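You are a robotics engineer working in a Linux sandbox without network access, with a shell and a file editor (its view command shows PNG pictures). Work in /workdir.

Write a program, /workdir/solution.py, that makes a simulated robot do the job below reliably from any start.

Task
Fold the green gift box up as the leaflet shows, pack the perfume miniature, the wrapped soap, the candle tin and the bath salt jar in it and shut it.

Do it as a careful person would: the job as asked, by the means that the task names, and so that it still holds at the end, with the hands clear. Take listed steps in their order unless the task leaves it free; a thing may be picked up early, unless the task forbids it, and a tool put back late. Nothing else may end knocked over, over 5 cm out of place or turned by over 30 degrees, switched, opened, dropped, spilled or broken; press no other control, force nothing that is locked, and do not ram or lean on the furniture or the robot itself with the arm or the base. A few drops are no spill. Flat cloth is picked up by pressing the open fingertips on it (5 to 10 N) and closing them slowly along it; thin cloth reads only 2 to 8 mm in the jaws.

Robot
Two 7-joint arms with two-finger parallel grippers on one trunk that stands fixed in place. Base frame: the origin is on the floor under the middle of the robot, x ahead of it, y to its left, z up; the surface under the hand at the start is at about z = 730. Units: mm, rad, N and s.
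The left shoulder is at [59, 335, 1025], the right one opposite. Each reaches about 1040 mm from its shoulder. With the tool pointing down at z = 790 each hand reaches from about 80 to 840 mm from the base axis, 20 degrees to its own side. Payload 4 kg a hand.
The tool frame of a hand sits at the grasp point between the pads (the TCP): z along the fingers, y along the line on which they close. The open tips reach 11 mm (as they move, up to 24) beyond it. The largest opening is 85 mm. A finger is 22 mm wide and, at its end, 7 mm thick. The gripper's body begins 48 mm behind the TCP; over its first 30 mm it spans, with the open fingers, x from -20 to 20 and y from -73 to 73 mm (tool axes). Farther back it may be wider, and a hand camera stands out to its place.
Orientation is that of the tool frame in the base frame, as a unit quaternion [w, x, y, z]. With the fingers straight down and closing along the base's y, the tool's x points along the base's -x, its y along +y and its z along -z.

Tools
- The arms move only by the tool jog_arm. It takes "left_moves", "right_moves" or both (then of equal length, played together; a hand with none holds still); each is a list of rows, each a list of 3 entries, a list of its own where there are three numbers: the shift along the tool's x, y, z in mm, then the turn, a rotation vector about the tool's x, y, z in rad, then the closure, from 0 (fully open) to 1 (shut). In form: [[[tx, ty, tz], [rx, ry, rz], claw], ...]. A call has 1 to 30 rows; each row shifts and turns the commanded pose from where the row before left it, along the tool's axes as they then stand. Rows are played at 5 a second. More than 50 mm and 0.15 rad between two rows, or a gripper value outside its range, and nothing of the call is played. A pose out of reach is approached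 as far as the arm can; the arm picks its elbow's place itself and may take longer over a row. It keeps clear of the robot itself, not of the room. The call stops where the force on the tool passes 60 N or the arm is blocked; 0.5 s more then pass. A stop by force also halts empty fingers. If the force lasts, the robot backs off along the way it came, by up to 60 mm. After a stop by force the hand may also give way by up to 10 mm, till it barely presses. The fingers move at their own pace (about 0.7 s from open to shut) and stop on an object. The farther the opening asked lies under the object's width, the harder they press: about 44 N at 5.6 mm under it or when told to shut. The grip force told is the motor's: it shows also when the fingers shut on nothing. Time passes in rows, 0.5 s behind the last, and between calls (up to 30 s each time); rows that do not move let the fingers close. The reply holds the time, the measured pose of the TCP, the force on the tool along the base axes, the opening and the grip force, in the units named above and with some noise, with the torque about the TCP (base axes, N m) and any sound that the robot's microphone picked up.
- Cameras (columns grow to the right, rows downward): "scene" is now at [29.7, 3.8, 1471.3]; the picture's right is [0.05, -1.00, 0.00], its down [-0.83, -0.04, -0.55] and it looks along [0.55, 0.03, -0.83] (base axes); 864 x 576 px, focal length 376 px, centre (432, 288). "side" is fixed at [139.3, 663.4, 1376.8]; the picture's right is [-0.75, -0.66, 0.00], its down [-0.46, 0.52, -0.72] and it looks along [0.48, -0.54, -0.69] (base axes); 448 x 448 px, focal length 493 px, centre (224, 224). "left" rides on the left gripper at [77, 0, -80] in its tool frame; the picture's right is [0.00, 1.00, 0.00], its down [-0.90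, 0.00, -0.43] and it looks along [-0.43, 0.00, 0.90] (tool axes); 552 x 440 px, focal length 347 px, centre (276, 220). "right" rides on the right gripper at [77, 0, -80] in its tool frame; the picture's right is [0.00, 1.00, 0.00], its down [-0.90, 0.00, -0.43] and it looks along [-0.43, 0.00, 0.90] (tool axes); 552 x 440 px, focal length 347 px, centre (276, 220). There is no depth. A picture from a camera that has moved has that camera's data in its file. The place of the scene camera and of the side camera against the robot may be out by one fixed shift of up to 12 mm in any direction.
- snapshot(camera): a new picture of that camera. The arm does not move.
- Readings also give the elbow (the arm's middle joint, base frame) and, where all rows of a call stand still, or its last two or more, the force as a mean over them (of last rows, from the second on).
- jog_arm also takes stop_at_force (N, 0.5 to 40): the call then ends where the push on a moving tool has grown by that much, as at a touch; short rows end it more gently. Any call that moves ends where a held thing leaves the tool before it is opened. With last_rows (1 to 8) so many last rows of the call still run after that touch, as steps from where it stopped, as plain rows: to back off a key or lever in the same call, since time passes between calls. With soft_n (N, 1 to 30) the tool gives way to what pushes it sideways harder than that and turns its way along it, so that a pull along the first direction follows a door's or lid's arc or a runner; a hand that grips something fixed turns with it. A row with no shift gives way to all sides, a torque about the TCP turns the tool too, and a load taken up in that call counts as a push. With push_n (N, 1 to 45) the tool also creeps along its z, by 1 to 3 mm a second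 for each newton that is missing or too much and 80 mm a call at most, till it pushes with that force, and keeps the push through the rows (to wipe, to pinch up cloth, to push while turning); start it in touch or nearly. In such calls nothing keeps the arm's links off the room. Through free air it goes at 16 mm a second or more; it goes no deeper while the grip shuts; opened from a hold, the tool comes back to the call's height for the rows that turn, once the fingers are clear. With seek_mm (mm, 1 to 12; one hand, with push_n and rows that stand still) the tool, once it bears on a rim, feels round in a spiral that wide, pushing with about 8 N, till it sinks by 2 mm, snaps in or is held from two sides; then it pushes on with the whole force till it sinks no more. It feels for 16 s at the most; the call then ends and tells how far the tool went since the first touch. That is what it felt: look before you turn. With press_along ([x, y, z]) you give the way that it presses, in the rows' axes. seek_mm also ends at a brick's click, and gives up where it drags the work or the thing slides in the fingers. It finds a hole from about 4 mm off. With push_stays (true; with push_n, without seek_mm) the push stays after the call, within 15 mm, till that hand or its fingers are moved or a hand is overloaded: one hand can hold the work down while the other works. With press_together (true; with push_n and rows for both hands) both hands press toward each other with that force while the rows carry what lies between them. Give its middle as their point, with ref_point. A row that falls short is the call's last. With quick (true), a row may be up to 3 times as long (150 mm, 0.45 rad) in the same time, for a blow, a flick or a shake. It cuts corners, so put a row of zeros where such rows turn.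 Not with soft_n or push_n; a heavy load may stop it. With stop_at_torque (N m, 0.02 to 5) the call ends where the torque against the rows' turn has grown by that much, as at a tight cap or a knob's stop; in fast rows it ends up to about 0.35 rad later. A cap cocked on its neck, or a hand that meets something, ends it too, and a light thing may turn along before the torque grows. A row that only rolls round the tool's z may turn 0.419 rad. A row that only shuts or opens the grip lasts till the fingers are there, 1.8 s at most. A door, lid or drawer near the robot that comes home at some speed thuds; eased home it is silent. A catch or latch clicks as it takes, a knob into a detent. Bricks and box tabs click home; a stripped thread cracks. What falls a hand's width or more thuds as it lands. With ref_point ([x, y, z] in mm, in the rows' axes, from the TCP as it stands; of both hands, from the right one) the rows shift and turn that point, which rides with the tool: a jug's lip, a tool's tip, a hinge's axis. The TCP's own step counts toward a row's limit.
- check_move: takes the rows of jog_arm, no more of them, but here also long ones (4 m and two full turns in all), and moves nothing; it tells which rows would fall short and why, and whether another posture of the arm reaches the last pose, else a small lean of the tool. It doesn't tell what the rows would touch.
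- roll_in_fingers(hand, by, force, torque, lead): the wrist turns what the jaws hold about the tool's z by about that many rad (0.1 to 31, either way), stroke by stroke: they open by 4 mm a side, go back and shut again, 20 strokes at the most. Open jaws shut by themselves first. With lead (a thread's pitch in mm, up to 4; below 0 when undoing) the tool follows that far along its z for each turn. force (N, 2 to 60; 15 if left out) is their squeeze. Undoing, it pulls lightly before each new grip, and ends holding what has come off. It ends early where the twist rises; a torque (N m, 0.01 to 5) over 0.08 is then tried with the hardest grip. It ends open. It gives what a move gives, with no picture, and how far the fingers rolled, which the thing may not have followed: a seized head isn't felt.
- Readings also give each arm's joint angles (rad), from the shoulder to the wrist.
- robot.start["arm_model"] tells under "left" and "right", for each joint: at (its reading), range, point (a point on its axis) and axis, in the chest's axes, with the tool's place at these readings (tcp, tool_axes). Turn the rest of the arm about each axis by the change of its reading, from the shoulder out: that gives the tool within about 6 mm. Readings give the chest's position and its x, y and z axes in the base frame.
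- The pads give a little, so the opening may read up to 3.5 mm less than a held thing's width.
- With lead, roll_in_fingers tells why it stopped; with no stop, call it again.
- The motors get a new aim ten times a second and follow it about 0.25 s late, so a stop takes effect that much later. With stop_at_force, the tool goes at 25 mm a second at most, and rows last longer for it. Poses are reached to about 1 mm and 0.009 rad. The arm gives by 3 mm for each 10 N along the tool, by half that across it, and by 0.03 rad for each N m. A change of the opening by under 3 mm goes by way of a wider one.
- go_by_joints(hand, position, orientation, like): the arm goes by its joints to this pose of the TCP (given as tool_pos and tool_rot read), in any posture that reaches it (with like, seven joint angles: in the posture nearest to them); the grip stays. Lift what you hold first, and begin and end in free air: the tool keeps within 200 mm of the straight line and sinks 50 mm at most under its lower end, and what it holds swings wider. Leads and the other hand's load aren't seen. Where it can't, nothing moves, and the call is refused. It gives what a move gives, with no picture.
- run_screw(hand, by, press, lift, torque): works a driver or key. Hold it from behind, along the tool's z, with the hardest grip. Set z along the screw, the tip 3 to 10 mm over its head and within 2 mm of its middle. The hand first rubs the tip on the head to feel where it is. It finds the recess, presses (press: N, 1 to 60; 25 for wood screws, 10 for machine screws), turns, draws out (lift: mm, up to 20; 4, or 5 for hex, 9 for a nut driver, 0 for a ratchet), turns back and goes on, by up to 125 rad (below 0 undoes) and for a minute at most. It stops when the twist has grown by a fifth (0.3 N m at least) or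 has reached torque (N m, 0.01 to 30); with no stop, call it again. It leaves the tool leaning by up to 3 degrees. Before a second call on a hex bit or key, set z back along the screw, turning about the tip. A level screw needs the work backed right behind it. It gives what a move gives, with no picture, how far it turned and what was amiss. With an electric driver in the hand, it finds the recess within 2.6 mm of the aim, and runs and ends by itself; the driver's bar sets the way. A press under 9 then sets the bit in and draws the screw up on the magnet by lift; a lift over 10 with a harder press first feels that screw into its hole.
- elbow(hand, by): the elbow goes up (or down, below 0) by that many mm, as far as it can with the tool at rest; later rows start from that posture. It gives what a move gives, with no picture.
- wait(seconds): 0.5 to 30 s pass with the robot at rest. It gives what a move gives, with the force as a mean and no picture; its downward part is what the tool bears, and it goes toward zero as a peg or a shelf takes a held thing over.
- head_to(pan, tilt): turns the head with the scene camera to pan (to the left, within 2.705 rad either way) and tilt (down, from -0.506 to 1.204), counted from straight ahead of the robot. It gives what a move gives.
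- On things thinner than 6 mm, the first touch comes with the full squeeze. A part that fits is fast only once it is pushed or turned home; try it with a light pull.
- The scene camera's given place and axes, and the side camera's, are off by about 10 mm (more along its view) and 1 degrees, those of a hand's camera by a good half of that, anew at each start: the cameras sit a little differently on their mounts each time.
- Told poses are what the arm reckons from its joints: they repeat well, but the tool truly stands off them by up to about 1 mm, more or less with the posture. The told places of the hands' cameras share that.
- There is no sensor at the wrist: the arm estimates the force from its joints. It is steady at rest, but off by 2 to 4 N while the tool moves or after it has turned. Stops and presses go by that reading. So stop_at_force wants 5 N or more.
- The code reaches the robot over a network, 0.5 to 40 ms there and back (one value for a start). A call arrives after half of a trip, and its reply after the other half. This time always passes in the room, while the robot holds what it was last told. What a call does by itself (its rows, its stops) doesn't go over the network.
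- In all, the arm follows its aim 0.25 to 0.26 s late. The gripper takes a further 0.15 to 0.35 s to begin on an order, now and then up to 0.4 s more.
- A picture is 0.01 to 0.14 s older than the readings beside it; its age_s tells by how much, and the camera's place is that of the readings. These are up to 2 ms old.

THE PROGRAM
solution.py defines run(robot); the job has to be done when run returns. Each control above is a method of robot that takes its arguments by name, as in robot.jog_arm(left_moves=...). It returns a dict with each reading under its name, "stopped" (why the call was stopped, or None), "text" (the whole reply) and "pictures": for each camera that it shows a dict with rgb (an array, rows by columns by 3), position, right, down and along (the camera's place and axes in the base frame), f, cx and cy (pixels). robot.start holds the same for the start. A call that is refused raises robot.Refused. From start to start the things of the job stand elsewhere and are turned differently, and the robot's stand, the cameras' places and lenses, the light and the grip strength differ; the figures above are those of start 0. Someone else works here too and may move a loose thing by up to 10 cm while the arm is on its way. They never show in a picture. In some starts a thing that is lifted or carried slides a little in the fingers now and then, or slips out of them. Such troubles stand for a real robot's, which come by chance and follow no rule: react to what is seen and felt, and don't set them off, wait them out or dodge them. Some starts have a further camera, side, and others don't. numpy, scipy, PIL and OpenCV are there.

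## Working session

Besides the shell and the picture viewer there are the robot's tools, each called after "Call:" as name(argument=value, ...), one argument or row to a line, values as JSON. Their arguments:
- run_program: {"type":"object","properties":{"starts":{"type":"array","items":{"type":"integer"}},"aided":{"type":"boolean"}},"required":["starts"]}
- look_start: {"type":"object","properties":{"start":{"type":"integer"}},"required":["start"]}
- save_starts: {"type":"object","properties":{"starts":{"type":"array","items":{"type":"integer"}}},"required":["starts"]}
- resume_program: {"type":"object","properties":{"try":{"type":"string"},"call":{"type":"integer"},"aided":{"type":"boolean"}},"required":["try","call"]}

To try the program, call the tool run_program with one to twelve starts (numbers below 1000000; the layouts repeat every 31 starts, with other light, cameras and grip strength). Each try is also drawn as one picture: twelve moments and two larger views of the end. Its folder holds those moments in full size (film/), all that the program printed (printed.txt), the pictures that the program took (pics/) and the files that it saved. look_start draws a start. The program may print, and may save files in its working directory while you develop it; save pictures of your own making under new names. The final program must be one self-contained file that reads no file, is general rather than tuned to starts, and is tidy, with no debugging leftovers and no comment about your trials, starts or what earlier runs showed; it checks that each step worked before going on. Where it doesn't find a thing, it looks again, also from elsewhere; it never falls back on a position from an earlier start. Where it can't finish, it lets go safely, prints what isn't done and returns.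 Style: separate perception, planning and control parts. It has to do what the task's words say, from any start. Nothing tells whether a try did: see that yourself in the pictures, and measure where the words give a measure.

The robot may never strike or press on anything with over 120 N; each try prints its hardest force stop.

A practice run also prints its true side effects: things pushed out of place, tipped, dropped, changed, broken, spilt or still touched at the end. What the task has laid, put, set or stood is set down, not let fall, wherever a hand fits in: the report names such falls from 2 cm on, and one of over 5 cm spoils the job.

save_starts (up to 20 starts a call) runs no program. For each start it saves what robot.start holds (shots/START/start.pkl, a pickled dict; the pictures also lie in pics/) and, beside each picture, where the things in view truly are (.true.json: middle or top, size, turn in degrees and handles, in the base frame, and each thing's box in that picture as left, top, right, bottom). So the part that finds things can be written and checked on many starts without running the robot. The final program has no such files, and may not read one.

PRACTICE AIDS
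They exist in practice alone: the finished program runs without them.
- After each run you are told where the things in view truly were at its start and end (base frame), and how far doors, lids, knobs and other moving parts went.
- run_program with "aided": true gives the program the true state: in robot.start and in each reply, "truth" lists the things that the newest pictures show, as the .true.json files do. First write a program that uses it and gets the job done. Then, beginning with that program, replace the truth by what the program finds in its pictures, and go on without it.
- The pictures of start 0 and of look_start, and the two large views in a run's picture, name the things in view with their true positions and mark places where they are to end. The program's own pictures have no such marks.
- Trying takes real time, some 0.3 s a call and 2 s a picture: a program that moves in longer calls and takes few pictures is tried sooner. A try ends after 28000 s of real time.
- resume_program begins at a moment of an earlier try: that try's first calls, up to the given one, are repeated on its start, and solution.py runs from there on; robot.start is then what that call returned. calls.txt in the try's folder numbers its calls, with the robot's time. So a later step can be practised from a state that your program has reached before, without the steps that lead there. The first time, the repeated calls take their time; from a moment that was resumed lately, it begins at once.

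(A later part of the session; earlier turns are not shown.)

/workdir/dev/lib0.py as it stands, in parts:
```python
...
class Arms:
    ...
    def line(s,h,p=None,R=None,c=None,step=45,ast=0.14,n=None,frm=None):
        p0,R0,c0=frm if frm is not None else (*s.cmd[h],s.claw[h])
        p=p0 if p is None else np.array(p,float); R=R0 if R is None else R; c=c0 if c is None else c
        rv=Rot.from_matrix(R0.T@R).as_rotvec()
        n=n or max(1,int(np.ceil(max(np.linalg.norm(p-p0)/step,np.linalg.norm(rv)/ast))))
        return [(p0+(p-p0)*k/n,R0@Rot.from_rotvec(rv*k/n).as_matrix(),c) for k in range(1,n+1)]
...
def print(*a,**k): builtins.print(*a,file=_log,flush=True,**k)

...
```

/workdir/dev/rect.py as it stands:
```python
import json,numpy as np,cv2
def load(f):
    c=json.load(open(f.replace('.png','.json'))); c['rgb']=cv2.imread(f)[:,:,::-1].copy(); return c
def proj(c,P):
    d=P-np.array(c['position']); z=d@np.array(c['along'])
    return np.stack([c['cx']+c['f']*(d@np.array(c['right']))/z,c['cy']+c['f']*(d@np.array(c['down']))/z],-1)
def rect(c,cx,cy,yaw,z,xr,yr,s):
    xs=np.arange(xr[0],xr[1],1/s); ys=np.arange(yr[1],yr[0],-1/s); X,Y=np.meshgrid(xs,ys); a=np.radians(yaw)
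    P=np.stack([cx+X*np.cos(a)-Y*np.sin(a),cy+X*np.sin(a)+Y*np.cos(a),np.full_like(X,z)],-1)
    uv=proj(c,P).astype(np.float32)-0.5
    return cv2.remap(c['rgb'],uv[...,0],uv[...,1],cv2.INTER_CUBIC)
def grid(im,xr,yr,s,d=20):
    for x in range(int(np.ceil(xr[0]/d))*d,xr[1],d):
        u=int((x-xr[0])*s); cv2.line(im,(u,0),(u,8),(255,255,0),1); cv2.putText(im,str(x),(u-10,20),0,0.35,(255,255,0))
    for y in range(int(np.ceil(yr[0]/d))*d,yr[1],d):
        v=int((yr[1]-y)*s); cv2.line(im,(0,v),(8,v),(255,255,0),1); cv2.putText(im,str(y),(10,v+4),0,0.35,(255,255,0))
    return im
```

```bash
cd /workdir; cat > dev/tops.py <<'E'
import sys; sys.path.insert(0,'dev')
from rect import *
def top(s,sc=0.25):
    c=load(f'shots/{s}/pics/000_scene.png')
    # image: up = +x, left = +y
    im=rect(c,0,0,-90,730,(-750,750),(100,1300),sc).copy()
    for x in range(200,1300,200):
        v=int((1300-x)*sc); cv2.line(im,(0,v),(6,v),(255,255,0)); cv2.putText(im,str(x),(7,v+3),0,0.3,(255,255,0))
    for y in range(-600,700,200):
        u=int((750-y)*sc); cv2.line(im,(u,im.shape[0]-6),(u,im.shape[0]),(255,255,0)); cv2.putText(im,str(y),(u-10,im.shape[0]-8),0,0.3,(255,255,0))
    cv2.putText(im,str(s),(170,16),0,0.6,(255,0,0),2)
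    return im
for k,S in enumerate((range(16),range(16,31))):
    ims=[top(s) for s in S]; ims+=[ims[0]*0]*(16-len(ims))
    cv2.imwrite(f'v/tops{k}.png',np.vstack([np.hstack(ims[i:i+4]) for i in range(0,16,4)])[:,:,::-1])
E
python3 dev/tops.py
```

```text
(no output)
```

View /workdir/v/tops0.png

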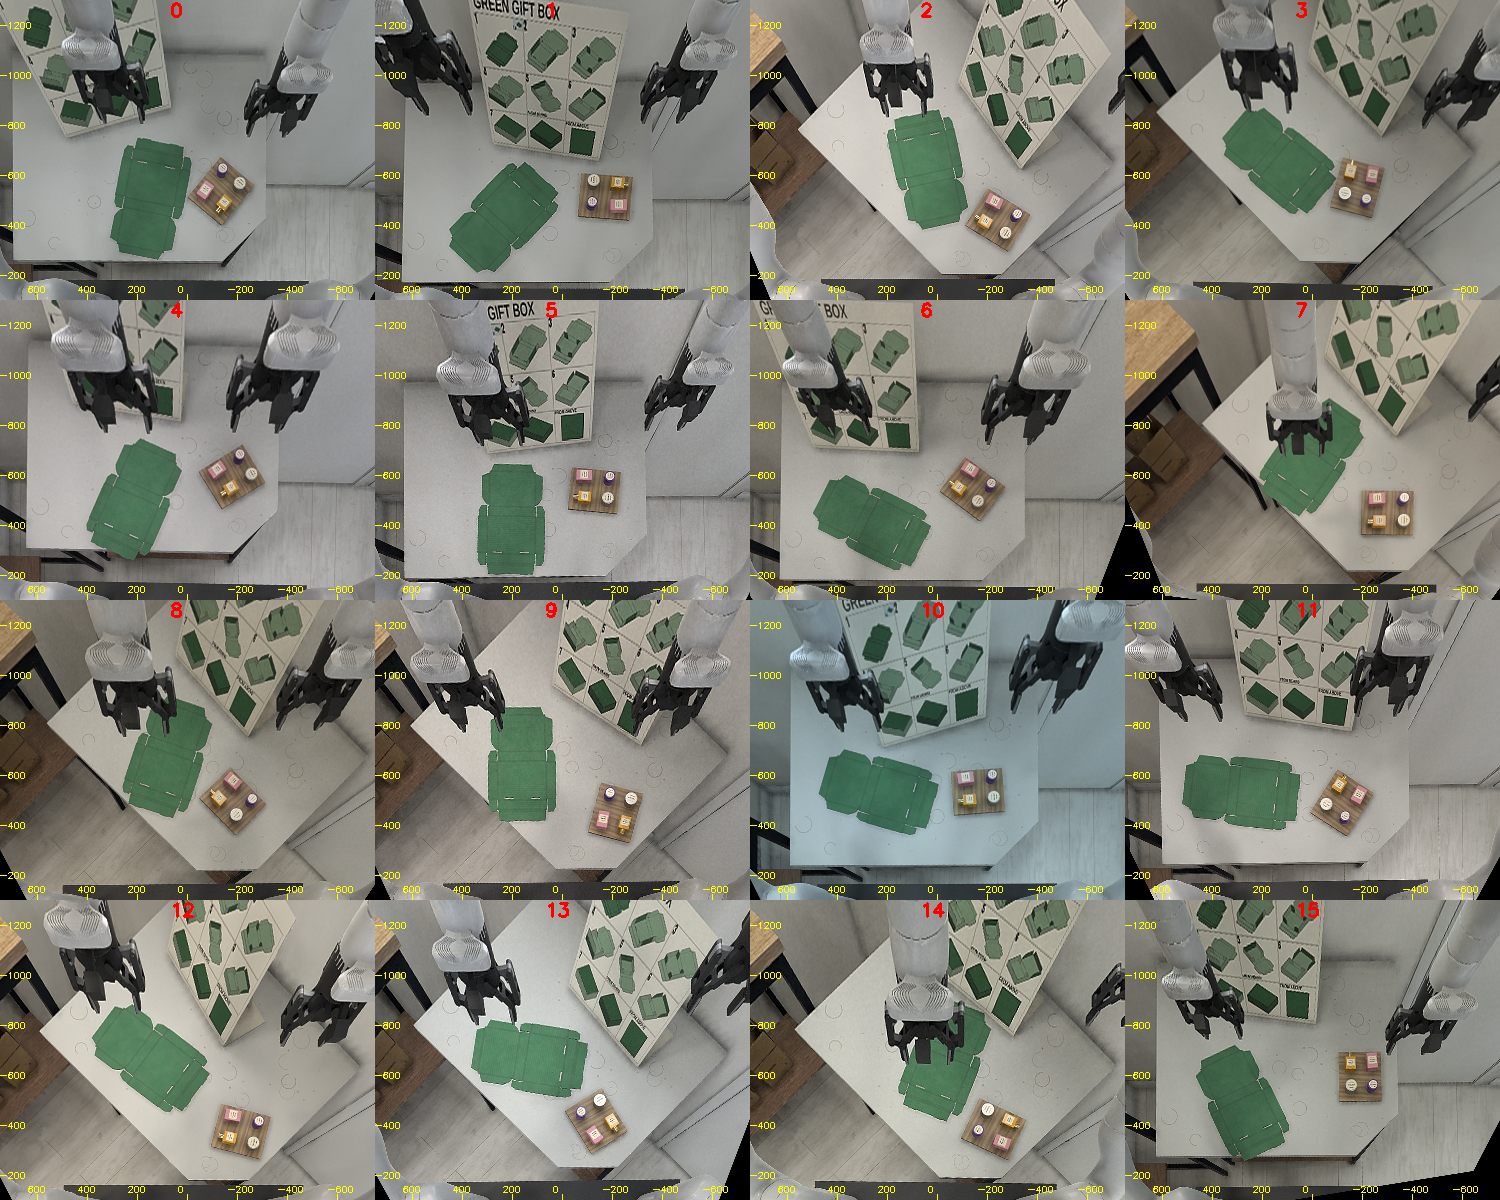

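View /workdir/v/tops1.png

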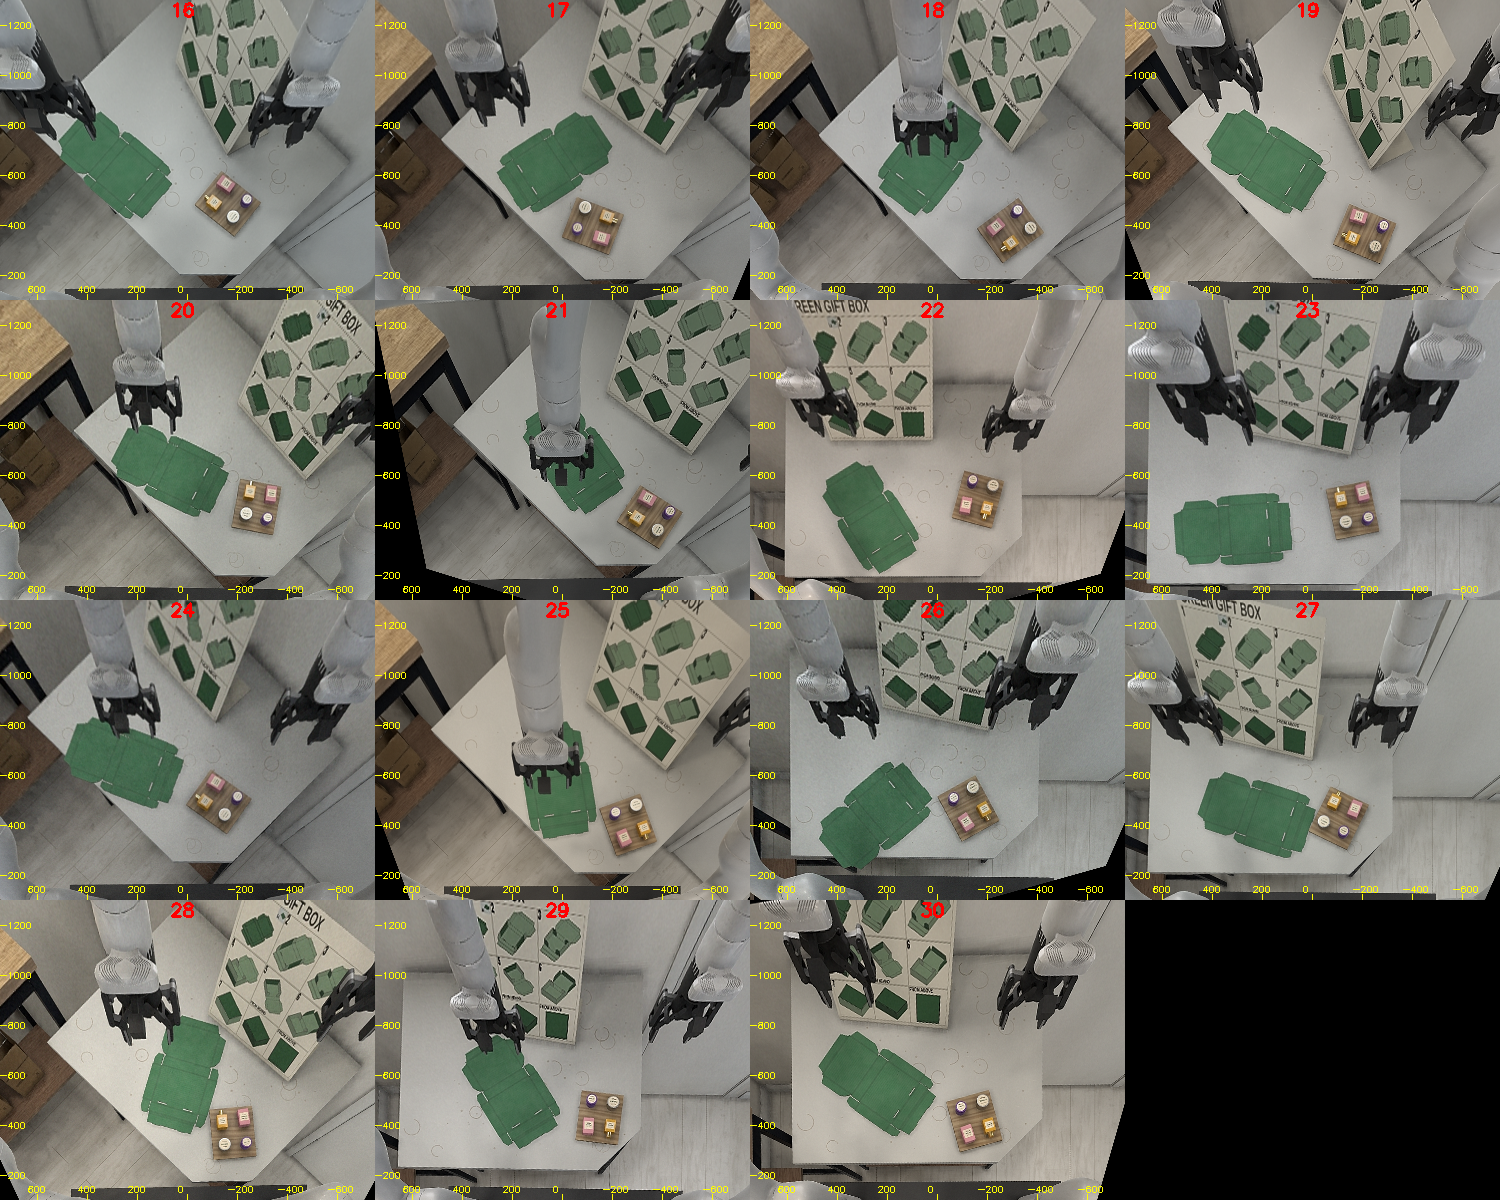

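```bash
cd /workdir; for e in 10 11 12 13 21; do echo "### e$e"; cat dev/e$e.py; done; ls runs; python3 - <<'E'
import pickle
s=pickle.load(open('shots/22/start.pkl','rb')); print({k:(v if k not in('pictures','text','arm_model') else '...') for k,v in s.items()}); print({k:(v if k!='rgb' else v.shape) for k,v in s['pictures']['left'].items()}); print(s['arm_model']['left'])
E
```

```text
### e10
def run(robot):
    A=Arms(robot); A.claw={'left':1,'right':1}
    A.last=robot.wait(seconds=0.5); B=boxpose(A)
    crease(A,B,'right',(96.5,0),(1,0),27)
    p,R=A.cmd['left']; A.go('left',p+Z*45); A.last=robot.wait(seconds=0.5); A.sync('left')
    over(A,B,{'left':((-130,0),hand([-1,0])),'right':((5,0),hand([1,0],[1,0],28))})
    hold(A,B,'right',(5,0),30); B=boxpose(A)
    tipgo(A,B,'left',[-130,0,28],step=25)
    crease(A,B,'left',(-96.5,0),(-1,0),27)
    over(A,B,{'left':((-145,65),hand([-1,0])),'right':((40,0),hand([1,0],[1,0],20))})
    hold(A,B,'right',(40,0),20); fold_ear(A,boxpose(A),'left',-1,1,z=10)
    over(A,B,{'right':((145,65),hand([1,0])),'left':((-40,40),hand([-1,0],[-1,0],25))})
    hold(A,B,'left',(-40,40),20); fold_ear(A,boxpose(A),'right',1,1,z=10)
    over(A,B,{'right':((145,-65),hand([1,0]))},z=55); fold_ear(A,boxpose(A),'right',1,-1,z=10)
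    over(A,B,{'right':((-145,-65),hand([1,0])),'left':((-10,170),hand([-1,0],[-1,0.5],15))})
    hold(A,B,'left',(-10,170),20); fold_ear(A,boxpose(A),'right',-1,-1,z=10)
    over(A,B,{'left':((-20,50),hand([-0.5,1],[-0.5,1],25)),'right':((0,-175),hand([0,1]))})
    hold(A,B,'left',(-20,50),30); state(A,'ready',B)
    robot.snapshot(camera='side')
### e11
def run(robot):
    A=Arms(robot); A.claw={'left':1,'right':1}
    A.last=robot.wait(seconds=0.5); B=boxpose(A); h='right'
    over(A,B,{'right':((-145,-65),hand([1,0]))}); fold_ear(A,boxpose(A),'right',-1,-1,z=10)
    over(A,B,{'right':((0,-175),hand([0,1]))}); B=boxpose(A)
    lift_chain(A,B,h); x=0
    # push the front wall upright, then the inner wall over
    pts=[[x,y-10.6,z] for y,z in ((-108,68),(-98,66),(-88,65),(-78,64))]
    A.run({h:tips(A,B,h,pts)}); state(A,'up',B)
    def P(b,d=28,T=6):
        b=np.radians(b); e=np.array([0,np.sin(b),np.cos(b)]); t=np.array([0,np.cos(b),-np.sin(b)])
        piv=np.array([x,-76.5+7*np.sin(b/2),39.5+7*np.cos(b/2)])
        return piv+e*d+t*(GIVE*T-1.5)+np.array([0,np.interp(np.degrees(b),[75,105],[-10.6,10.6]),0])
    for b0 in range(30,180,15):
        A.run({h:tips(A,B,h,[P(b) for b in np.linspace(b0,b0+15,4)[1:]])}); state(A,'b%d'%(b0+15),B)
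        if b0 in(75,135): robot.snapshot(camera='side'); robot.snapshot(camera='right')
    for k in range(3):
        A.go(h,A.cmd[h][0]+B[1]@np.array([0,-3,-1.]),n=2); state(A,'push',B)
    robot.snapshot(camera='side'); robot.snapshot(camera='right')
    tipgo(A,B,h,[x,-40,14],step=6); state(A,'off',B)
    robot.snapshot(camera='side'); robot.snapshot(camera='right')
### e12
def run(robot):
    A=Arms(robot); A.claw={'left':1,'right':1}
    A.last=robot.wait(seconds=0.5); B=boxpose(A); h='right'; x=0
    p,R=A.cmd[h]; A.cmd[h]=(p+B[1]@np.array([1.6,4.0,0]),R)
    A.go('left',A.cmd['left'][0]-Z*8,step=4)
    tipgo(A,B,h,[x,-41,9],n=2); tipgo(A,B,h,[x,-41,4],n=2); state(A,'low',B); l0=A.cmd['left'][0]
    for y in range(-46,-84,-4):
        z=np.interp(-y,[46,70],[4,11]); ff=np.interp(-y,[50,80],[0,10])
        A.run({h:tips(A,B,h,[[x,y,z]]*2),'left':A.line('left',l0+B[1]@np.array([0,ff,0]),n=2)}); state(A,'%d,%d'%(y,z),B)
        if 'click' in A.last['text']: break
    robot.snapshot(camera='right')
    A.run({h:tips(A,B,h,[[x,-55,8],[x,-45,8],[x,-35,12]]),'left':A.line('left',l0,n=2)}); state(A,'off',B)
    robot.snapshot(camera='side'); robot.snapshot(camera='right')
### e13
def run(robot):
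    HIDE.update(['Ls','Rs','Lfe','Rfe','Lbe','Rbe','FW','WT','IW'])
    A=Arms(robot); A.claw={'left':1,'right':1}
    A.last=robot.wait(seconds=0.5); B=boxpose(A); h='right'
    A.go(h,A.cmd[h][0]+B[1]@np.array([0,8,0])); resync(A,h)
    tipgo(A,B,h,[0,-73,50],step=20); tipgo(A,B,h,[0,-73,28],step=4); state(A,'top',B)
    resync(A,'left'); B=boxpose(A)
    over(A,B,{'right':((140,196),hand([1,0])),'left':((-5,196),hand([-1,0],[-1,0],28))})
    hold(A,B,'left',(-5,196),38); fold(A,'right',(92,196),(1,0),29.5,16,2)
    B=boxpose(A)
    over(A,B,{'left':((-140,196),hand([-1,0])),'right':((5,196),hand([1,0],[1,-0.4],28))})
    hold(A,B,'right',(5,196),38); fold(A,'left',(-92,196),(-1,0),29.5,16,2)
    B=boxpose(A)
    over(A,B,{'left':((0,305),hand([0,1])),'right':((0,165),hand([0,-1],[0.3,-1],28))})
    hold(A,B,'right',(0,165),40); fold(A,'left',(0,257.7),(0,1),30,18,2)
    up(A,['left','right']); B=boxpose(A)
    over(A,B,{'left':((0,285),hand([0,1])),'right':((0,-83),hand([1,0],[1,-0.6],25))})
    state(A,'end',B)
    robot.snapshot(camera='side'); robot.snapshot(camera='left')
### e21
def run(robot):
    HIDE.update(['Ls','Rs','Lfe','Rfe','FW','IW','BW','Lw','Rw'])
    A=Arms(robot); A.claw={'left':1,'right':1}
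    robot.snapshot(camera='side'); A.last=robot.wait(seconds=0.5); B=boxpose(A); h='left'
    H3=np.array([0,257.7,1.5]); o3=np.array([0,1.,0]); L=30; r=21
    tipgo(A,B,h,H3+o3*(L+15.6)+Z*5,step=12)
    A.run({h:tips(A,B,h,[H3+o3*(10.6+L*np.cos(np.radians(d))-GIVE*6)+Z*(5+(r-5)*(d-25)/65) for d in np.linspace(25,80,8)])})
    crease(A,B,h,(0,257.7),(0,1),r,target=100,T=6,secs=1)
    resync(A,'right'); B=boxpose(A)
    over(A,B,{'left':((-70,98),hand([-1,0])),'right':((20,-10),hand([1,0],[1,-0.5],28))})
    hold(A,B,'right',(20,-10),25); ear2(A,boxpose(A),'left',-1,1,start=55); unhold(A,'right')
    over(A,B,{'right':((70,98),hand([1,0])),'left':((-20,-10),hand([-1,0],[-1,0],28))})
    hold(A,B,'left',(-20,-10),25); ear2(A,boxpose(A),'right',1,1,start=55); unhold(A,'left'); B=boxpose(A)
    over(A,B,{'left':((0,285),hand([0,1])),'right':((10,-20),hand([0,-1],[0.3,-0.9],30))})
    hold(A,B,'right',(10,-20),35); state(A,'hold',B)
    B=boxpose(A)
    tipgo(A,B,h,[0,285,8],step=25); tipgo(A,B,h,[0,285,-1],step=4)
    tipgo(A,B,h,[0,259.2+10.6-7,-1],step=4)
    follow(A,B,h,[(0,0,138,0,0),(4,12,138,0,0),(10,26,139,0,0),(16,40,140,0,0)])
    tipgo(A,B,h,[0,270,100],step=15); tipgo(A,B,h,[0,285,18],step=25); state(A,'off a=%.0f'%bwang(A),B)
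    follow(A,B,h,[(0,14,155,-22,0),(0,15,143,-22,0),(20,22,143,-22,0),(48,42,120,0,0),(70,52,115,0,0)],snap=(4,))
    follow(A,B,h,[(70,52,115,0,0),(45,40,118,0,0),(20,22,150,-25,0)])
    unhold(A,'right'); B=boxpose(A); state(A,'stage1 a=%.0f'%bwang(A),B); robot.snapshot(camera='side')
    tipgo(A,B,'right',[10,-105,60]); tipgo(A,B,'right',[10,-100,12],step=15); tipgo(A,B,'right',[10,-88,12],step=4); state(A,'stop',B)
    follow(A,B,h,[(20,22,150,-25,0),(32,26,143,-24,0),(50,42,118,0,0),(68,55,95,0,0),(82,62,75,0,0),(86,72,72,0,0),(86,80,70,0,0)],snap=(6,))
    B=boxpose(A)
    cornerf(A,B,'right',[(-92,25),(-100,45),(-100,64)],'up')
    cornerf(A,B,'right',[(-90,64),(-80,63),(-72,61),(-67,59),(-63,57)],'tuck'); robot.snapshot(camera='side')
    follow(A,B,h,[(86,80,70,0,0),(86,88,70,0,0)])
    cornerf(A,B,'right',[(-70,57),(-85,57),(-110,60)],'out'); robot.snapshot(camera='side')
    follow(A,B,h,[(86,88,70,0,0),(90,90,80,-2,0),(92,90,100,-8,0)])
    A.last=robot.wait(seconds=5); state(A,'held a=%.0f'%bwang(A),B)
    A.go(h,A.meas(h)[0]+Z*1,step=3); state(A,'off a=%.0f'%bwang(A),B)
    for _ in range(2): A.go(h,A.cmd[h][0]+Z*10,step=3); state(A,'off a=%.0f'%bwang(A),B)
    A.go(h,A.cmd[h][0]+Z*90,step=10); state(A,'off a=%.0f'%bwang(A),B)
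    for _ in range(2): A.last=robot.wait(seconds=5); state(A,'wait a=%.0f'%bwang(A),B)
    robot.snapshot(camera='side'); robot.snapshot(camera='left')
003_start6
004_start9
005_start22
006_start22
007_start22
008_start25
009_start25
010_start25
011_start25
012_start25
013_start25
014_start25
015_start22
016_start22
017_start22
018_start22
019_start22
020_start22
021_start22
022_start22
023_start22
024_start22
025_start22
026_start22
027_start22
028_start22
029_start22
030_start22
031_start22
032_start22
033_start22
034_start22
035_start22
036_start22
037_start22
038_start22
039_start22
040_start22
041_start22
{'stopped': None, 'text': '...', 'clock': 0.0, 'left_tool_pos': [555.3, 291.8, 967.4], 'left_tool_rot': [0.001, -0.001, 1.0, 0.001], 'left_force': [0.0, 0.0, 0.0], 'left_wrist_torque': [0.0, 0.0, 0.0], 'left_grip_width': 85.3, 'left_grip_force': 0.0, 'left_joint angles': [-0.538, 0.831, -1.246, 1.415, 0.785, 1.442, 2.443], 'left_elbow': [317.9, 496.1, 1312.9], 'right_tool_pos': [510.3, -187.6, 965.9], 'right_tool_rot': [0.0, 0.001, 1.0, 0.001], 'right_force': [0.0, 0.0, 0.0], 'right_wrist_torque': [0.0, 0.0, 0.0], 'right_grip_width': 85.3, 'right_grip_force': 0.1, 'right_joint angles': [-0.173, 0.576, -0.775, 1.515, 0.417, 1.222, 2.475], 'right_elbow': [281.1, -376.1, 1380.0], 'chest position': [0.0, -0.0, 1024.9], 'chest axes': [[1.0, 0.0004, 0.0], [-0.0004, 1.0, 0.0], [0.0, 0.0, 1.0]], 'head pan, tilt': [0.265, 0.913], 'pictures': '...', 'arm_model': '...'}
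{'position': array([ 477.5,  291.4, 1047.6]), 'right': array([0.0011, 1.    , 0.001 ]), 'down': array([ 0.9019, -0.0014,  0.432 ]), 'along': array([ 4.320e-01,  5.000e-04, -9.019e-01]), 'f': 346.8, 'cx': 276.0, 'cy': 220.0, 'age_s': 0.08, 'rgb': (440, 552, 3)}
{'at': [-0.53809, 0.83147, -1.24651, 1.41494, 0.78575, 1.44182, 2.44346], 'range': [[-3.05433, 3.05433], [-2.19911, 2.19911], [-3.05433, 3.05433], [0.03491, 2.53073], [-3.05433, 3.05433], [-2.04204, 2.04204], [-3.05433, 3.05433]], 'point': [[60.0, 330.0, -128.4], [57.2, 334.6, 0.0], [187.5, 419.8, 141.8], [318.5, 495.6, 288.0], [474.5, 359.1, 265.7], [555.0, 291.5, 252.2], [555.1, 291.5, 84.7]], 'axis': [[0.0, 0.0, -1.0], [-0.5125, 0.8587, 0.0], [0.6345, 0.3787, 0.6738], [0.3851, 0.6009, -0.7004], [0.7605, -0.6366, -0.128], [0.6421, 0.7666, 0.0017], [0.0015, 0.0009, -1.0]], 'slides': [False, False, False, False, False, False, False], 'tcp': [555.3, 291.7, -57.3], 'tool_axes': [[-1.0, -0.0009, -0.0015], [-0.0009, 1.0, 0.0009], [0.0015, 0.0009, -1.0]]}
```

```bash
cd /workdir; for r in 022 023 024 025 026 027; do echo "## $r"; cut -c1-170 runs/${r}_start22/log.txt | head -42; done | head -150; ls runs/041_start22 runs/041_start22/pics | head -30
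```

```text
## 022
ear      t209 box 409,171,731 -77 t0 Ls=85 Rs=87 Lfe=151 Lbe=78 Rbe=75 WT=1 |l -18.2,37.7,6.7 F-1,-3,30 |r -72.0,-56.8,15.9 F-1,2,-2 
rest     t212 box 409,171,731 -77 t0 Ls=84 Rs=87 Lfe=80 Lbe=78 Rbe=75 WT=1 |l -18.1,37.8,6.7 F-2,-2,30 |r -85.5,-103.0,11.4 F-1,1,-1 
in       t220 box 409,171,731 -76 t0 Ls=84 Rs=87 Lfe=80 Rfe=79 Lbe=78 Rbe=75 |l -18.2,37.9,6.7 F-1,-2,29 |r -0.8,-168.3,0.2 F-2,-6,3 
arc      t224 box 409,171,731 -76 t0 Ls=84 Rs=84 Lfe=82 Rfe=82 Lbe=78 Rbe=75 FW=52 WT=11 IW=10 |l -18.3,38.3,6.7 F-2,-1,29 |r -0.7,-125.1,67.2 F-1,-3,0 
up       t226 box 409,171,731 -76 t0 Ls=84 Rs=84 Lfe=89 Rfe=89 Lbe=78 Rbe=75 FW=86 WT=6 IW=5 |l -18.3,38.3,6.7 F-1,-1,28 |r -0.4,-88.6,64.4 F-2,-0,-0 
b45      t227 box 409,171,731 -76 t0 Ls=83 Rs=84 Lfe=109 Rfe=113 Lbe=78 Rbe=75 FW=92 WT=28 IW=12 |l -18.1,38.3,6.7 F-1,-1,28 |r -1.1,-66.2,64.7 F-2,-5,-1 
b60      t228 box 409,171,731 -76 t0 Ls=83 Rs=84 Lfe=109 Rfe=113 Lbe=78 Rbe=75 FW=92 WT=43 IW=12 |l -18.0,38.3,6.7 F-0,-1,28 |r -1.3,-60.6,59.2 F-3,-2,1 
b75      t229 box 409,171,731 -76 t0 Ls=83 Rs=84 Lfe=109 Rfe=113 Lbe=78 Rbe=75 FW=92 WT=57 IW=12 |l -18.0,38.3,6.7 F-0,-1,28 |r -1.3,-56.6,52.6 F-2,-2,2 
b90      t230 box 409,171,731 -76 t0 Ls=83 Rs=84 Lfe=107 Rfe=109 Lbe=78 Rbe=75 FW=92 WT=69 IW=15 |l -18.0,38.4,6.7 F-1,-1,28 |r -1.6,-45.0,45.9 F-2,-2,3 
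b105     t231 box 409,171,731 -76 t0 Ls=84 Rs=84 Lfe=107 Rfe=107 Lbe=78 Rbe=75 FW=92 WT=69 IW=20 |l -18.1,38.5,6.8 F-1,0,27 |r -2.7,-35.9,42.8 F-1,-6,10 
b120     t232 box 409,171,731 -76 t0 Ls=84 Rs=84 Lfe=106 Rfe=106 Lbe=78 Rbe=75 FW=92 WT=66 IW=30 |l -18.0,38.5,6.8 F-1,2,32 |r -3.1,-35.0,40.5 F-0,-2,15 
b135     t234 box 409,171,731 -76 t0 Ls=85 Rs=85 Lfe=102 Rfe=102 Lbe=78 Rbe=75 FW=91 WT=53 IW=60 |l -18.0,38.5,6.8 F-0,-0,27 |r -3.4,-36.5,35.1 F-0,1,18 
b150     t235 box 409,171,731 -76 t0 Ls=88 Rs=88 Lfe=89 Rfe=89 Lbe=78 Rbe=75 FW=87 WT=85 IW=56 |l -18.2,38.5,6.8 F-2,0,30 |r -1.6,-41.8,22.7 F-1,3,7 
b165     t236 box 409,171,731 -76 t0 Ls=89 Rs=89 Lfe=89 Rfe=89 Lbe=78 Rbe=75 FW=88 WT=91 IW=68 |l -18.1,38.4,6.7 F-1,-1,29 |r -1.5,-48.1,16.2 F-4,7,1 
b180     t237 box 409,171,731 -76 t0 Ls=89 Rs=89 Lfe=89 Rfe=89 Lbe=78 Rbe=75 FW=88 WT=91 IW=68 |l -18.1,38.3,6.7 F-0,-1,29 |r -1.5,-48.7,16.2 F-4,14,0 
push     t238 box 409,171,731 -76 t0 Ls=89 Rs=89 Lfe=89 Rfe=89 Lbe=78 Rbe=75 FW=88 WT=91 IW=69 |l -18.0,37.9,6.7 F-0,-2,30 |r -1.4,-49.2,16.3 F-5,17,1 
push     t239 box 408,170,731 -76 t0 Ls=89 Rs=89 Lfe=89 Rfe=89 Lbe=78 Rbe=75 FW=88 WT=90 IW=69 |l -17.8,37.0,6.8 F-1,-3,28 |r -1.1,-50.3,16.3 F-5,18,3 
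push     t240 box 407,170,731 -76 t0 Ls=89 Rs=89 Lfe=89 Rfe=89 Lbe=78 Rbe=75 FW=88 WT=90 IW=71 |l -17.9,35.6,6.7 F-0,-5,31 |r -1.1,-51.9,16.3 F-3,20,3 
off      t242 box 407,170,731 -76 t0 Ls=89 Rs=89 Lfe=89 Rfe=89 Lbe=78 Rbe=75 FW=87 WT=89 IW=61 |l -17.8,35.6,7.0 F-1,1,29 |r -1.6,-44.0,14.1 F-1,-9,1 
## 023
-46,14   t244 box 407,170,731 -76 t0 Ls=89 Rs=89 Lfe=89 Rfe=89 Lbe=78 Rbe=75 FW=88 WT=89 IW=65 |l -18.0,38.3,6.9 F-1,-2,30 |r -1.0,-44.9,15.0 F-0,2,1 
-50,15   t245 box 407,170,731 -76 t0 Ls=89 Rs=89 Lfe=89 Rfe=89 Lbe=78 Rbe=75 FW=88 WT=89 IW=70 |l -17.9,38.3,6.9 F-1,-4,30 |r -0.3,-47.7,15.3 F-2,7,-2 
-53,17   t246 box 407,170,731 -76 t0 Ls=89 Rs=89 Lfe=89 Rfe=89 Lbe=78 Rbe=75 FW=88 WT=89 IW=72 |l -17.9,38.3,6.9 F-0,-4,30 |r -0.0,-49.4,16.6 F-4,10,-3 
-56,19   t247 box 407,170,731 -76 t0 Ls=89 Rs=89 Lfe=89 Rfe=89 Lbe=78 Rbe=75 FW=88 WT=89 IW=72 |l -17.9,38.3,6.9 F0,-4,30 |r 0.6,-50.7,18.9 F-4,11,-3 
-59,21   t248 box 407,170,731 -76 t0 Ls=89 Rs=89 Lfe=89 Rfe=89 Lbe=78 Rbe=75 FW=88 WT=89 IW=72 |l -17.9,38.3,6.9 F-0,-4,30 |r 0.8,-51.7,21.1 F-2,13,-3 
-62,22   t249 box 407,170,731 -76 t0 Ls=89 Rs=89 Lfe=89 Rfe=89 Lbe=78 Rbe=75 FW=88 WT=88 IW=73 |l -18.0,38.0,6.9 F-1,-4,30 |r 0.9,-52.4,22.6 F-2,16,-3 
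-65,22   t250 box 406,170,731 -77 t0 Ls=89 Rs=89 Lfe=89 Rfe=89 Lbe=78 Rbe=75 FW=88 WT=88 IW=74 |l -17.8,37.4,6.8 F-1,-5,30 |r 0.6,-53.3,22.8 F-3,19,-3 
-66,19   t251 box 406,170,731 -77 t0 Ls=89 Rs=89 Lfe=89 Rfe=89 Lbe=78 Rbe=75 FW=88 WT=87 IW=75 |l -17.8,37.1,6.8 F-1,-6,31 |r 0.5,-53.6,22.8 F-2,19,2 
-66,16   t252 box 406,170,731 -77 t0 Ls=89 Rs=89 Lfe=89 Rfe=89 Lbe=78 Rbe=75 FW=88 WT=87 IW=75 |l -17.8,37.1,6.8 F-1,-6,31 |r 0.4,-53.8,22.8 F0,15,7 
-66,13   t253 box 405,170,731 -77 t0 Ls=89 Rs=89 Lfe=89 Rfe=89 Lbe=78 Rbe=75 FW=88 WT=87 IW=75 |l -17.8,37.1,6.8 F-1,-6,31 |r 0.4,-53.9,22.8 F2,15,12 
-66,10   t254 box 405,170,731 -77 t0 Ls=89 Rs=89 Lfe=89 Rfe=89 Lbe=78 Rbe=75 FW=88 WT=87 IW=75 |l -17.9,37.0,6.8 F-1,-6,31 |r 0.1,-53.5,21.6 F3,15,14 
off      t255 box 405,170,731 -77 t0 Ls=89 Rs=89 Lfe=89 Rfe=89 Lbe=78 Rbe=75 FW=87 WT=86 IW=65 |l -17.9,37.1,7.1 F-0,-2,30 |r -1.3,-45.2,16.0 F1,-4,-0 
## 024
low      t246 box 407,170,731 -76 t0 Ls=89 Rs=89 Lfe=89 Lbe=78 Rbe=75 FW=87 WT=88 IW=62 |l -17.8,38.6,6.8 F-4,-2,47 |r -3.3,-40.1,11.7 F1,-6,9 
-46,4    t246 box 407,170,731 -76 t0 Ls=89 Rs=89 Lfe=89 Lbe=78 Rbe=75 FW=88 WT=88 IW=66 |l -17.9,38.7,6.7 F-2,-3,46 |r -2.2,-42.9,10.5 F-2,1,6 
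-50,5    t247 box 407,170,731 -76 t0 Ls=89 Rs=89 Lfe=89 Lbe=78 Rbe=75 FW=88 WT=89 IW=70 |l -17.8,38.6,6.7 F-2,-2,47 |r -1.3,-45.3,9.6 F-4,2,3 
-54,6    t248 box 407,170,731 -76 t0 Ls=89 Rs=89 Lfe=89 Lbe=78 Rbe=75 FW=88 WT=89 IW=71 |l -17.7,38.6,6.6 F-3,-6,49 |r -0.6,-46.6,9.6 F-3,9,0 
-58,7    t249 box 407,170,731 -76 t0 Ls=89 Rs=89 Lfe=89 Lbe=78 Rbe=75 FW=88 WT=88 IW=73 |l -17.7,38.6,6.6 F-4,-8,50 |r -0.3,-47.3,10.2 F-4,15,-2 
-62,8    t250 box 407,170,731 -76 t0 Ls=89 Rs=89 Lfe=89 Lbe=78 Rbe=75 FW=88 WT=83 IW=81 |l -17.8,38.6,6.7 F-4,-11,47 |r 0.5,-49.3,12.2 F-4,17,-4 
-66,9    t251 box 407,170,731 -76 t0 Ls=89 Rs=89 Lfe=89 Lbe=78 Rbe=75 FW=88 WT=78 IW=90 |l -17.8,38.5,6.7 F-4,-12,48 |r 1.1,-51.7,13.2 F-4,20,-5 
-70,11   t252 box 407,170,731 -76 t0 Ls=89 Rs=89 Lfe=89 Lbe=78 Rbe=75 FW=89 WT=72 IW=100 |l -17.8,38.5,6.7 F-3,-14,49 |r 1.4,-54.2,14.0 F-3,22,-6 
-74,11   t253 box 406,170,731 -77 t0 Ls=89 Rs=89 Lfe=90 Lbe=78 Rbe=75 FW=90 WT=70 IW=109 |l -17.6,38.1,6.8 F-3,-16,49 |r 1.2,-57.9,15.3 F-4,23,-4 
-78,11   t254 box 406,170,731 -77 t0 Ls=89 Rs=89 Lfe=90 Lbe=78 Rbe=75 FW=90 WT=71 IW=109 |l -17.6,38.1,6.9 F-5,-19,50 |r 1.2,-57.9,15.4 F-4,29,-7 
-82,11   t255 box 406,170,731 -77 t0 Ls=89 Rs=89 Lfe=90 Lbe=78 Rbe=75 FW=90 WT=71 IW=109 |l -17.5,38.0,6.9 F-5,-21,49 |r 1.2,-58.0,15.4 F-6,34,-8 
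off      t256 box 406,170,731 -77 t0 Ls=89 Rs=89 Lfe=90 Lbe=78 Rbe=75 FW=90 WT=75 IW=104 |l -17.4,38.2,7.0 F-2,0,43 |r 0.6,-42.6,9.7 F2,-12,-2 
## 025
top      t262 box 407,170,731 -77 t0 Ls=89 Rs=89 Lfe=90 Lbe=78 Rbe=75 FW=89 WT=77 IW=102 |l -18.6,38.7,6.7 F-2,-5,45 |r 0.3,-73.4,42.7 F-2,1,0 
top      t263 box 407,170,731 -77 t0 Ls=89 Rs=89 Lfe=90 Lbe=78 Rbe=75 FW=91 WT=81 IW=98 |l -18.6,38.7,6.7 F-2,-5,46 |r 0.2,-72.1,41.9 F1,-0,7 ['heard: click, click']
top      t264 box 407,170,731 -77 t0 Ls=89 Rs=89 Lfe=90 Lbe=78 Rbe=75 FW=91 WT=85 IW=94 |l -18.7,38.8,6.7 F-2,-5,45 |r 0.2,-71.8,41.0 F4,-2,16 
top      t265 box 407,170,731 -77 t0 Ls=89 Rs=89 Lfe=90 Lbe=78 Rbe=75 FW=91 WT=88 IW=90 |l -18.7,38.9,6.7 F-2,-4,45 |r 0.1,-71.7,40.7 F5,-4,25 
in       t282 box 408,171,732 -77 t0 Ls=89 Rs=89 Lbe=78 Rbe=75 Fl=1 |l -4.8,196.7,7.6 F-0,-2,37 |r 132.4,196.4,0.5 F8,-0,5 
arc      t286 box 408,171,732 -77 t0 Ls=89 Rs=89 Lbe=78 Rbe=75 Fl=1 |l -4.9,196.7,7.6 F-0,-2,36 |r 110.1,196.3,24.4 F-2,2,-2 
off      t287 box 408,171,732 -77 t0 Ls=89 Rs=89 Lbe=78 Rbe=75 Fl=1 |l -4.9,196.7,7.6 F-1,-3,36 |r 139.1,196.3,24.8 F-2,2,-2 
80       t290 box 408,171,732 -77 t0 Ls=89 Rs=89 Lbe=78 Rbe=75 Fl=1 |l -4.9,196.6,7.6 F-1,-3,36 |r 103.8,196.1,19.8 F-1,0,-1 
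held     t295 box 408,171,732 -77 t0 Ls=89 Rs=89 Lbe=78 Rbe=75 Fl=1 |l -4.9,196.6,7.6 F-1,-3,37 |r 81.2,196.1,5.4 F-4,1,-1 
rest     t297 box 408,171,732 -77 t0 Ls=89 Rs=89 Lbe=78 Rbe=75 Fl=1 |l -4.9,196.6,7.6 F0,-2,38 |r 122.8,195.8,23.6 F-0,1,-0 
in       t311 box 407,173,732 -76 t0 Ls=89 Rs=89 Lbe=78 Rbe=75 Fl=1 |l -131.6,197.1,0.4 F-12,2,3 |r 8.8,198.9,7.7 F2,-3,33 
arc      t315 box 407,173,732 -76 t0 Ls=89 Rs=89 Lbe=78 Rbe=75 Fl=1 |l -109.9,197.2,25.4 F-2,0,-1 |r 8.8,199.0,7.7 F2,-3,32 
off      t316 box 407,173,732 -76 t0 Ls=89 Rs=89 Lbe=78 Rbe=75 Fl=1 |l -138.5,196.1,25.6 F-0,1,-1 |r 8.8,199.0,7.7 F3,-3,32 
80       t319 box 407,173,732 -76 t0 Ls=89 Rs=89 Lbe=78 Rbe=75 Fl=1 |l -103.5,197.0,21.2 F-1,1,0 |r 8.7,199.1,7.7 F3,-2,32 
held     t324 box 407,173,732 -76 t0 Ls=89 Rs=89 Lbe=78 Rbe=75 Fl=1 |l -80.4,197.3,6.9 F-1,-1,0 |r 8.7,199.1,7.7 F2,-3,33 
rest     t326 box 407,173,732 -76 t0 Ls=89 Rs=89 Lbe=78 Rbe=75 Fl=1 |l -123.2,196.9,23.7 F-1,1,1 |r 8.7,199.1,7.7 F3,-3,32 
in       t346 box 404,171,732 -77 t0 Ls=89 Rs=89 Lbe=78 Rbe=75 Fl=6 |l -0.1,298.0,2.8 F1,15,-1 |r -5.2,169.9,7.8 F2,-3,33 
arc      t350 box 403,171,732 -77 t0 Ls=89 Rs=89 Lbe=78 Rbe=75 Fl=69 |l 0.1,280.0,28.7 F-0,9,4 |r -5.3,169.8,7.8 F1,-3,33 
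off      t351 box 403,171,732 -77 t0 Ls=89 Rs=89 Lbe=78 Rbe=75 Fl=32 |l 0.3,303.8,24.2 F-2,1,2 |r -5.3,169.8,7.8 F1,-3,34 
80       t354 box 403,171,732 -77 t0 Ls=89 Rs=89 Lbe=78 Rbe=75 Fl=89 |l 0.3,271.5,21.0 F-0,6,1 |r -5.0,170.8,7.8 F2,-2,34 
held     t359 box 403,171,732 -77 t0 Ls=89 Rs=89 Lbe=78 Rbe=75 Fl=161 |l -0.0,250.0,9.7 F-3,5,5 |r -5.1,170.8,7.8 F2,-2,34 
rest     t360 box 403,171,732 -77 t0 Ls=89 Rs=89 Lbe=78 Rbe=75 Fl=89 |l -0.6,288.4,22.7 F-2,1,1 |r -5.1,170.8,7.8 F2,-2,35 
end      t362 box 399,167,732 -77 t0 Ls=89 Rs=89 Lbe=78 Rbe=75 Fl=89 |l 6.0,285.1,110.1 F-4,1,1 |r 7.0,158.2,108.7 F0,0,-1 
## 026
top      t263 box 407,170,731 -77 t0  |l -18.6,38.7,6.6 F-2,-5,45 |r 0.1,-71.3,40.9 F5,-3,22 ['heard: click, click']
{'name': 'green gift box', 'centre': [407.0, 170.0, 732.0], 'size': [193.0, 153.0, 3.0], 'yaw': -77.0, 'tilt': 0, 'foot_top_z': [730.0, 733.0]} {'name': 'green gift box r
down     t280 box 407,170,732 -77 t0 Fl=1 |l -5.7,196.1,7.5 F-0,-2,38 |r 142.4,196.2,0.5 F-3,3,-0 
x138     t281 box 407,170,732 -77 t0 Fl=1 |l -5.7,196.1,7.5 F-0,-2,38 |r 138.5,196.8,1.1 F-1,1,-2 
x135     t282 box 407,170,732 -77 t0 Fl=1 |l -5.7,196.1,7.5 F-1,-2,37 |r 135.1,196.6,0.3 F-1,2,-1 
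x132     t283 box 407,170,732 -77 t0 Fl=1 |l -5.7,196.1,7.5 F-1,-2,37 |r 132.6,196.6,0.5 F-1,2,-2 
x129     t284 box 407,170,732 -77 t0 Fl=1 |l -5.7,196.1,7.5 F-1,-2,37 |r 131.5,197.0,1.0 F3,2,1 
x126     t285 box 407,170,732 -77 t0 Fl=1 |l -5.8,196.1,7.4 F-1,-2,36 |r 131.4,197.0,1.0 F6,2,1 
x123     t286 box 407,170,732 -77 t0 Fl=1 |l -5.9,196.1,7.4 F-1,-2,36 |r 131.4,196.9,1.1 F8,1,2 
x120     t287 box 407,170,732 -77 t0 Fl=1 |l -5.9,196.1,7.4 F-1,-2,36 |r 131.4,196.9,1.1 F12,-2,4 
z2       t288 box 407,170,732 -77 t0 Fl=1 |l -5.9,196.1,7.4 F-2,-2,36 |r 131.3,197.0,1.1 F11,-0,1 
z3       t289 box 407,170,732 -77 t0 Fl=1 |l -5.9,196.1,7.4 F-1,-2,37 |r 131.3,197.0,1.1 F11,0,-0 
z4       t290 box 407,170,732 -77 t0 Fl=1 |l -5.9,196.1,7.4 F-2,-2,37 |r 131.4,197.0,1.3 F10,1,-2 
z5       t291 box 407,171,732 -77 t0 Rw=2 Fl=1 |l -5.9,196.2,7.4 F-2,-2,37 |r 131.6,197.1,1.9 F11,-1,-2 
z6       t292 box 407,171,732 -77 t0 Rw=3 Fl=1 |l -5.9,196.2,7.4 F-2,-2,37 |r 131.5,197.1,2.3 F10,-0,-2 
z8       t293 box 407,171,732 -77 t0 Rw=5 Fl=1 |l -5.9,196.2,7.4 F-2,-3,37 |r 131.2,197.0,3.6 F10,0,-2 
z10      t294 box 407,171,732 -77 t0 Rw=8 Fl=1 |l -5.9,196.2,7.4 F-2,-3,38 |r 131.0,197.0,5.4 F7,2,-4 
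z13      t294 box 407,171,732 -77 t0 Rw=11 Fl=1 |l -6.0,196.2,7.4 F-2,-3,38 |r 130.6,196.8,7.7 F7,2,-5 
## 027
top      t263 box 408,170,731 -77 t0  |l -18.6,39.0,6.6 F-3,-5,47 |r 0.0,-71.7,41.1 F5,-3,22 ['heard: click, click']
table    t278 box 408,171,732 -77 t0 Fl=1 |l -5.4,196.1,7.4 F2,-1,36 |r 139.3,196.5,0.4 F-1,2,1 
in 8     t280 box 408,171,732 -77 t0 Fl=1 |l -5.4,196.1,7.4 F2,-2,35 |r 132.3,196.7,1.5 F8,-0,3 
in 13    t280 box 408,171,732 -76 t0 Fl=1 |l -6.7,196.6,7.4 F-1,-1,35 |r 130.8,197.7,1.7 F13,-1,4 
in 15    t281 box 408,171,732 -76 t0 Fl=1 |l -7.0,196.7,7.4 F-3,-1,36 |r 130.5,198.0,1.7 F15,-2,4 
L 27.874074601529564 give 15.666644404293631
arc      t285 box 408,172,732 -76 t0 Rw=64 Fl=1 |l -7.9,196.7,7.2 F-4,-1,35 |r 112.5,197.7,28.3 F9,-1,7 
off      t286 box 408,172,732 -76 t0 Rw=30 Fl=1 |l -7.9,196.7,7.3 F-4,-2,35 |r 136.7,195.9,25.1 F-1,2,-1 
80       t289 box 408,172,732 -76 t0 Rw=85 Fl=1 |l -3.5,196.5,7.3 F-4,-1,36 |r 107.8,198.0,22.5 F3,3,1 
held     t294 box 408,172,732 -76 t0 Rw=164 Fl=1 |l -3.5,196.5,7.3 F-4,-2,36 |r 82.9,197.4,9.1 F1,2,3 
rest     t296 box 408,172,732 -76 t0 Rw=91 Fl=1 |l -3.5,196.5,7.3 F-4,-2,36 |r 122.1,195.6,22.7 F-1,2,-1 
table    t307 box 408,175,732 -76 t0 Rw=91 Fl=1 |l -140.4,195.8,0.0 F-2,1,2 |r 5.2,199.2,7.7 F1,-3,34 
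in 10    t309 box 408,175,732 -76 t0 Rw=91 Fl=1 |l -132.0,195.9,2.5 F-11,-0,4 |r 5.1,199.2,7.6 F1,-3,33 
in 15    t310 box 408,175,732 -76 t0 Rw=91 Fl=1 |l -131.9,195.9,2.5 F-17,2,4 |r 5.1,199.2,7.6 F1,-4,33 
L 29.258606407182263 give 13.773916097176711
arc      t314 box 408,175,732 -76 t0 Lw=64 Rw=91 Fl=1 |l -113.9,195.8,28.6 F-10,-1,7 |r 5.3,199.3,7.6 F1,-3,33 
off      t315 box 408,175,732 -76 t0 Lw=29 Rw=91 Fl=1 |l -137.6,195.5,25.2 F-3,-0,0 |r 5.3,199.3,7.6 F2,-3,33 
80       t318 box 408,175,732 -76 t0 Lw=81 Rw=91 Fl=1 |l -107.9,196.3,22.3 F-9,1,4 |r 5.3,199.3,7.6 F2,-2,34 
held     t323 box 408,175,732 -76 t0 Lw=162 Rw=91 Fl=1 |l -82.1,196.3,9.4 F-4,-0,3 |r 5.4,199.3,7.6 F2,-3,34 
rest     t324 box 409,175,732 -76 t0 Lw=90 Rw=91 Fl=1 |l -123.2,195.6,23.5 F-1,0,0 |r 5.3,199.4,7.7 F2,-3,33 
table    t345 box 406,174,732 -76 t0 Lw=90 Rw=91 Fl=1 |l 0.1,306.3,0.1 F-2,0,3 |r -3.9,171.4,7.5 F4,-4,34 
in 15    t347 box 406,174,732 -76 t0 Lw=90 Rw=91 Fl=7 |l -0.9,297.9,5.9 F-0,18,2 |r -3.9,171.4,7.5 F4,-5,35 
in 17    t348 box 406,174,732 -76 t0 Lw=90 Rw=91 Fl=7 |l -0.9,297.7,6.1 F-0,20,2 |r -3.9,171.4,7.5 F4,-5,34 
L 29.420755004172484 give 12.133399212487646
arc      t351 box 406,174,732 -76 t0 Lw=90 Rw=91 Fl=20 |l -0.2,272.6,26.4 F-2,1,1 |r -4.1,171.3,7.5 F3,-4,34 
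off      t352 box 406,174,732 -76 t0 Lw=90 Rw=91 Fl=20 |l -0.0,303.1,24.7 F-1,1,1 |r -4.0,171.4,7.5 F4,-5,34 
80       t355 box 406,174,732 -76 t0 Lw=90 Rw=91 Fl=83 |l -0.6,273.4,23.8 F-2,6,4 |r -4.0,171.3,7.5 F5,-4,35 
held     t360 box 406,174,732 -76 t0 Lw=90 Rw=91 Fl=162 |l -0.9,247.7,9.7 F-2,4,5 |r -4.2,171.4,7.6 F5,-5,35 
rest     t362 box 406,174,732 -76 t0 Lw=90 Rw=91 Fl=90 |l 0.1,288.6,24.0 F-1,-1,2 |r -4.1,171.5,7.6 F4,-4,35 
end      t374 box 402,170,732 -76 t0 Lw=90 Fl=90 |l -1.0,284.3,111.0 F-2,1,1 |r -0.4,-82.5,109.2 F-2,1,-1 
runs/041_start22:
calls.txt
film
film.png
log.txt
pics
printed.txt
solution.py

runs/041_start22/pics:
305_side.json
305_side.png
332_side.json
332_side.png
346_side.json
346_side.png
354_side.json
354_side.png
359_side.json
359_side.png
366_side.json
366_side.png
368_side.json
368_side.png
380_side.json
380_side.png
381_left.json
381_left.png
```

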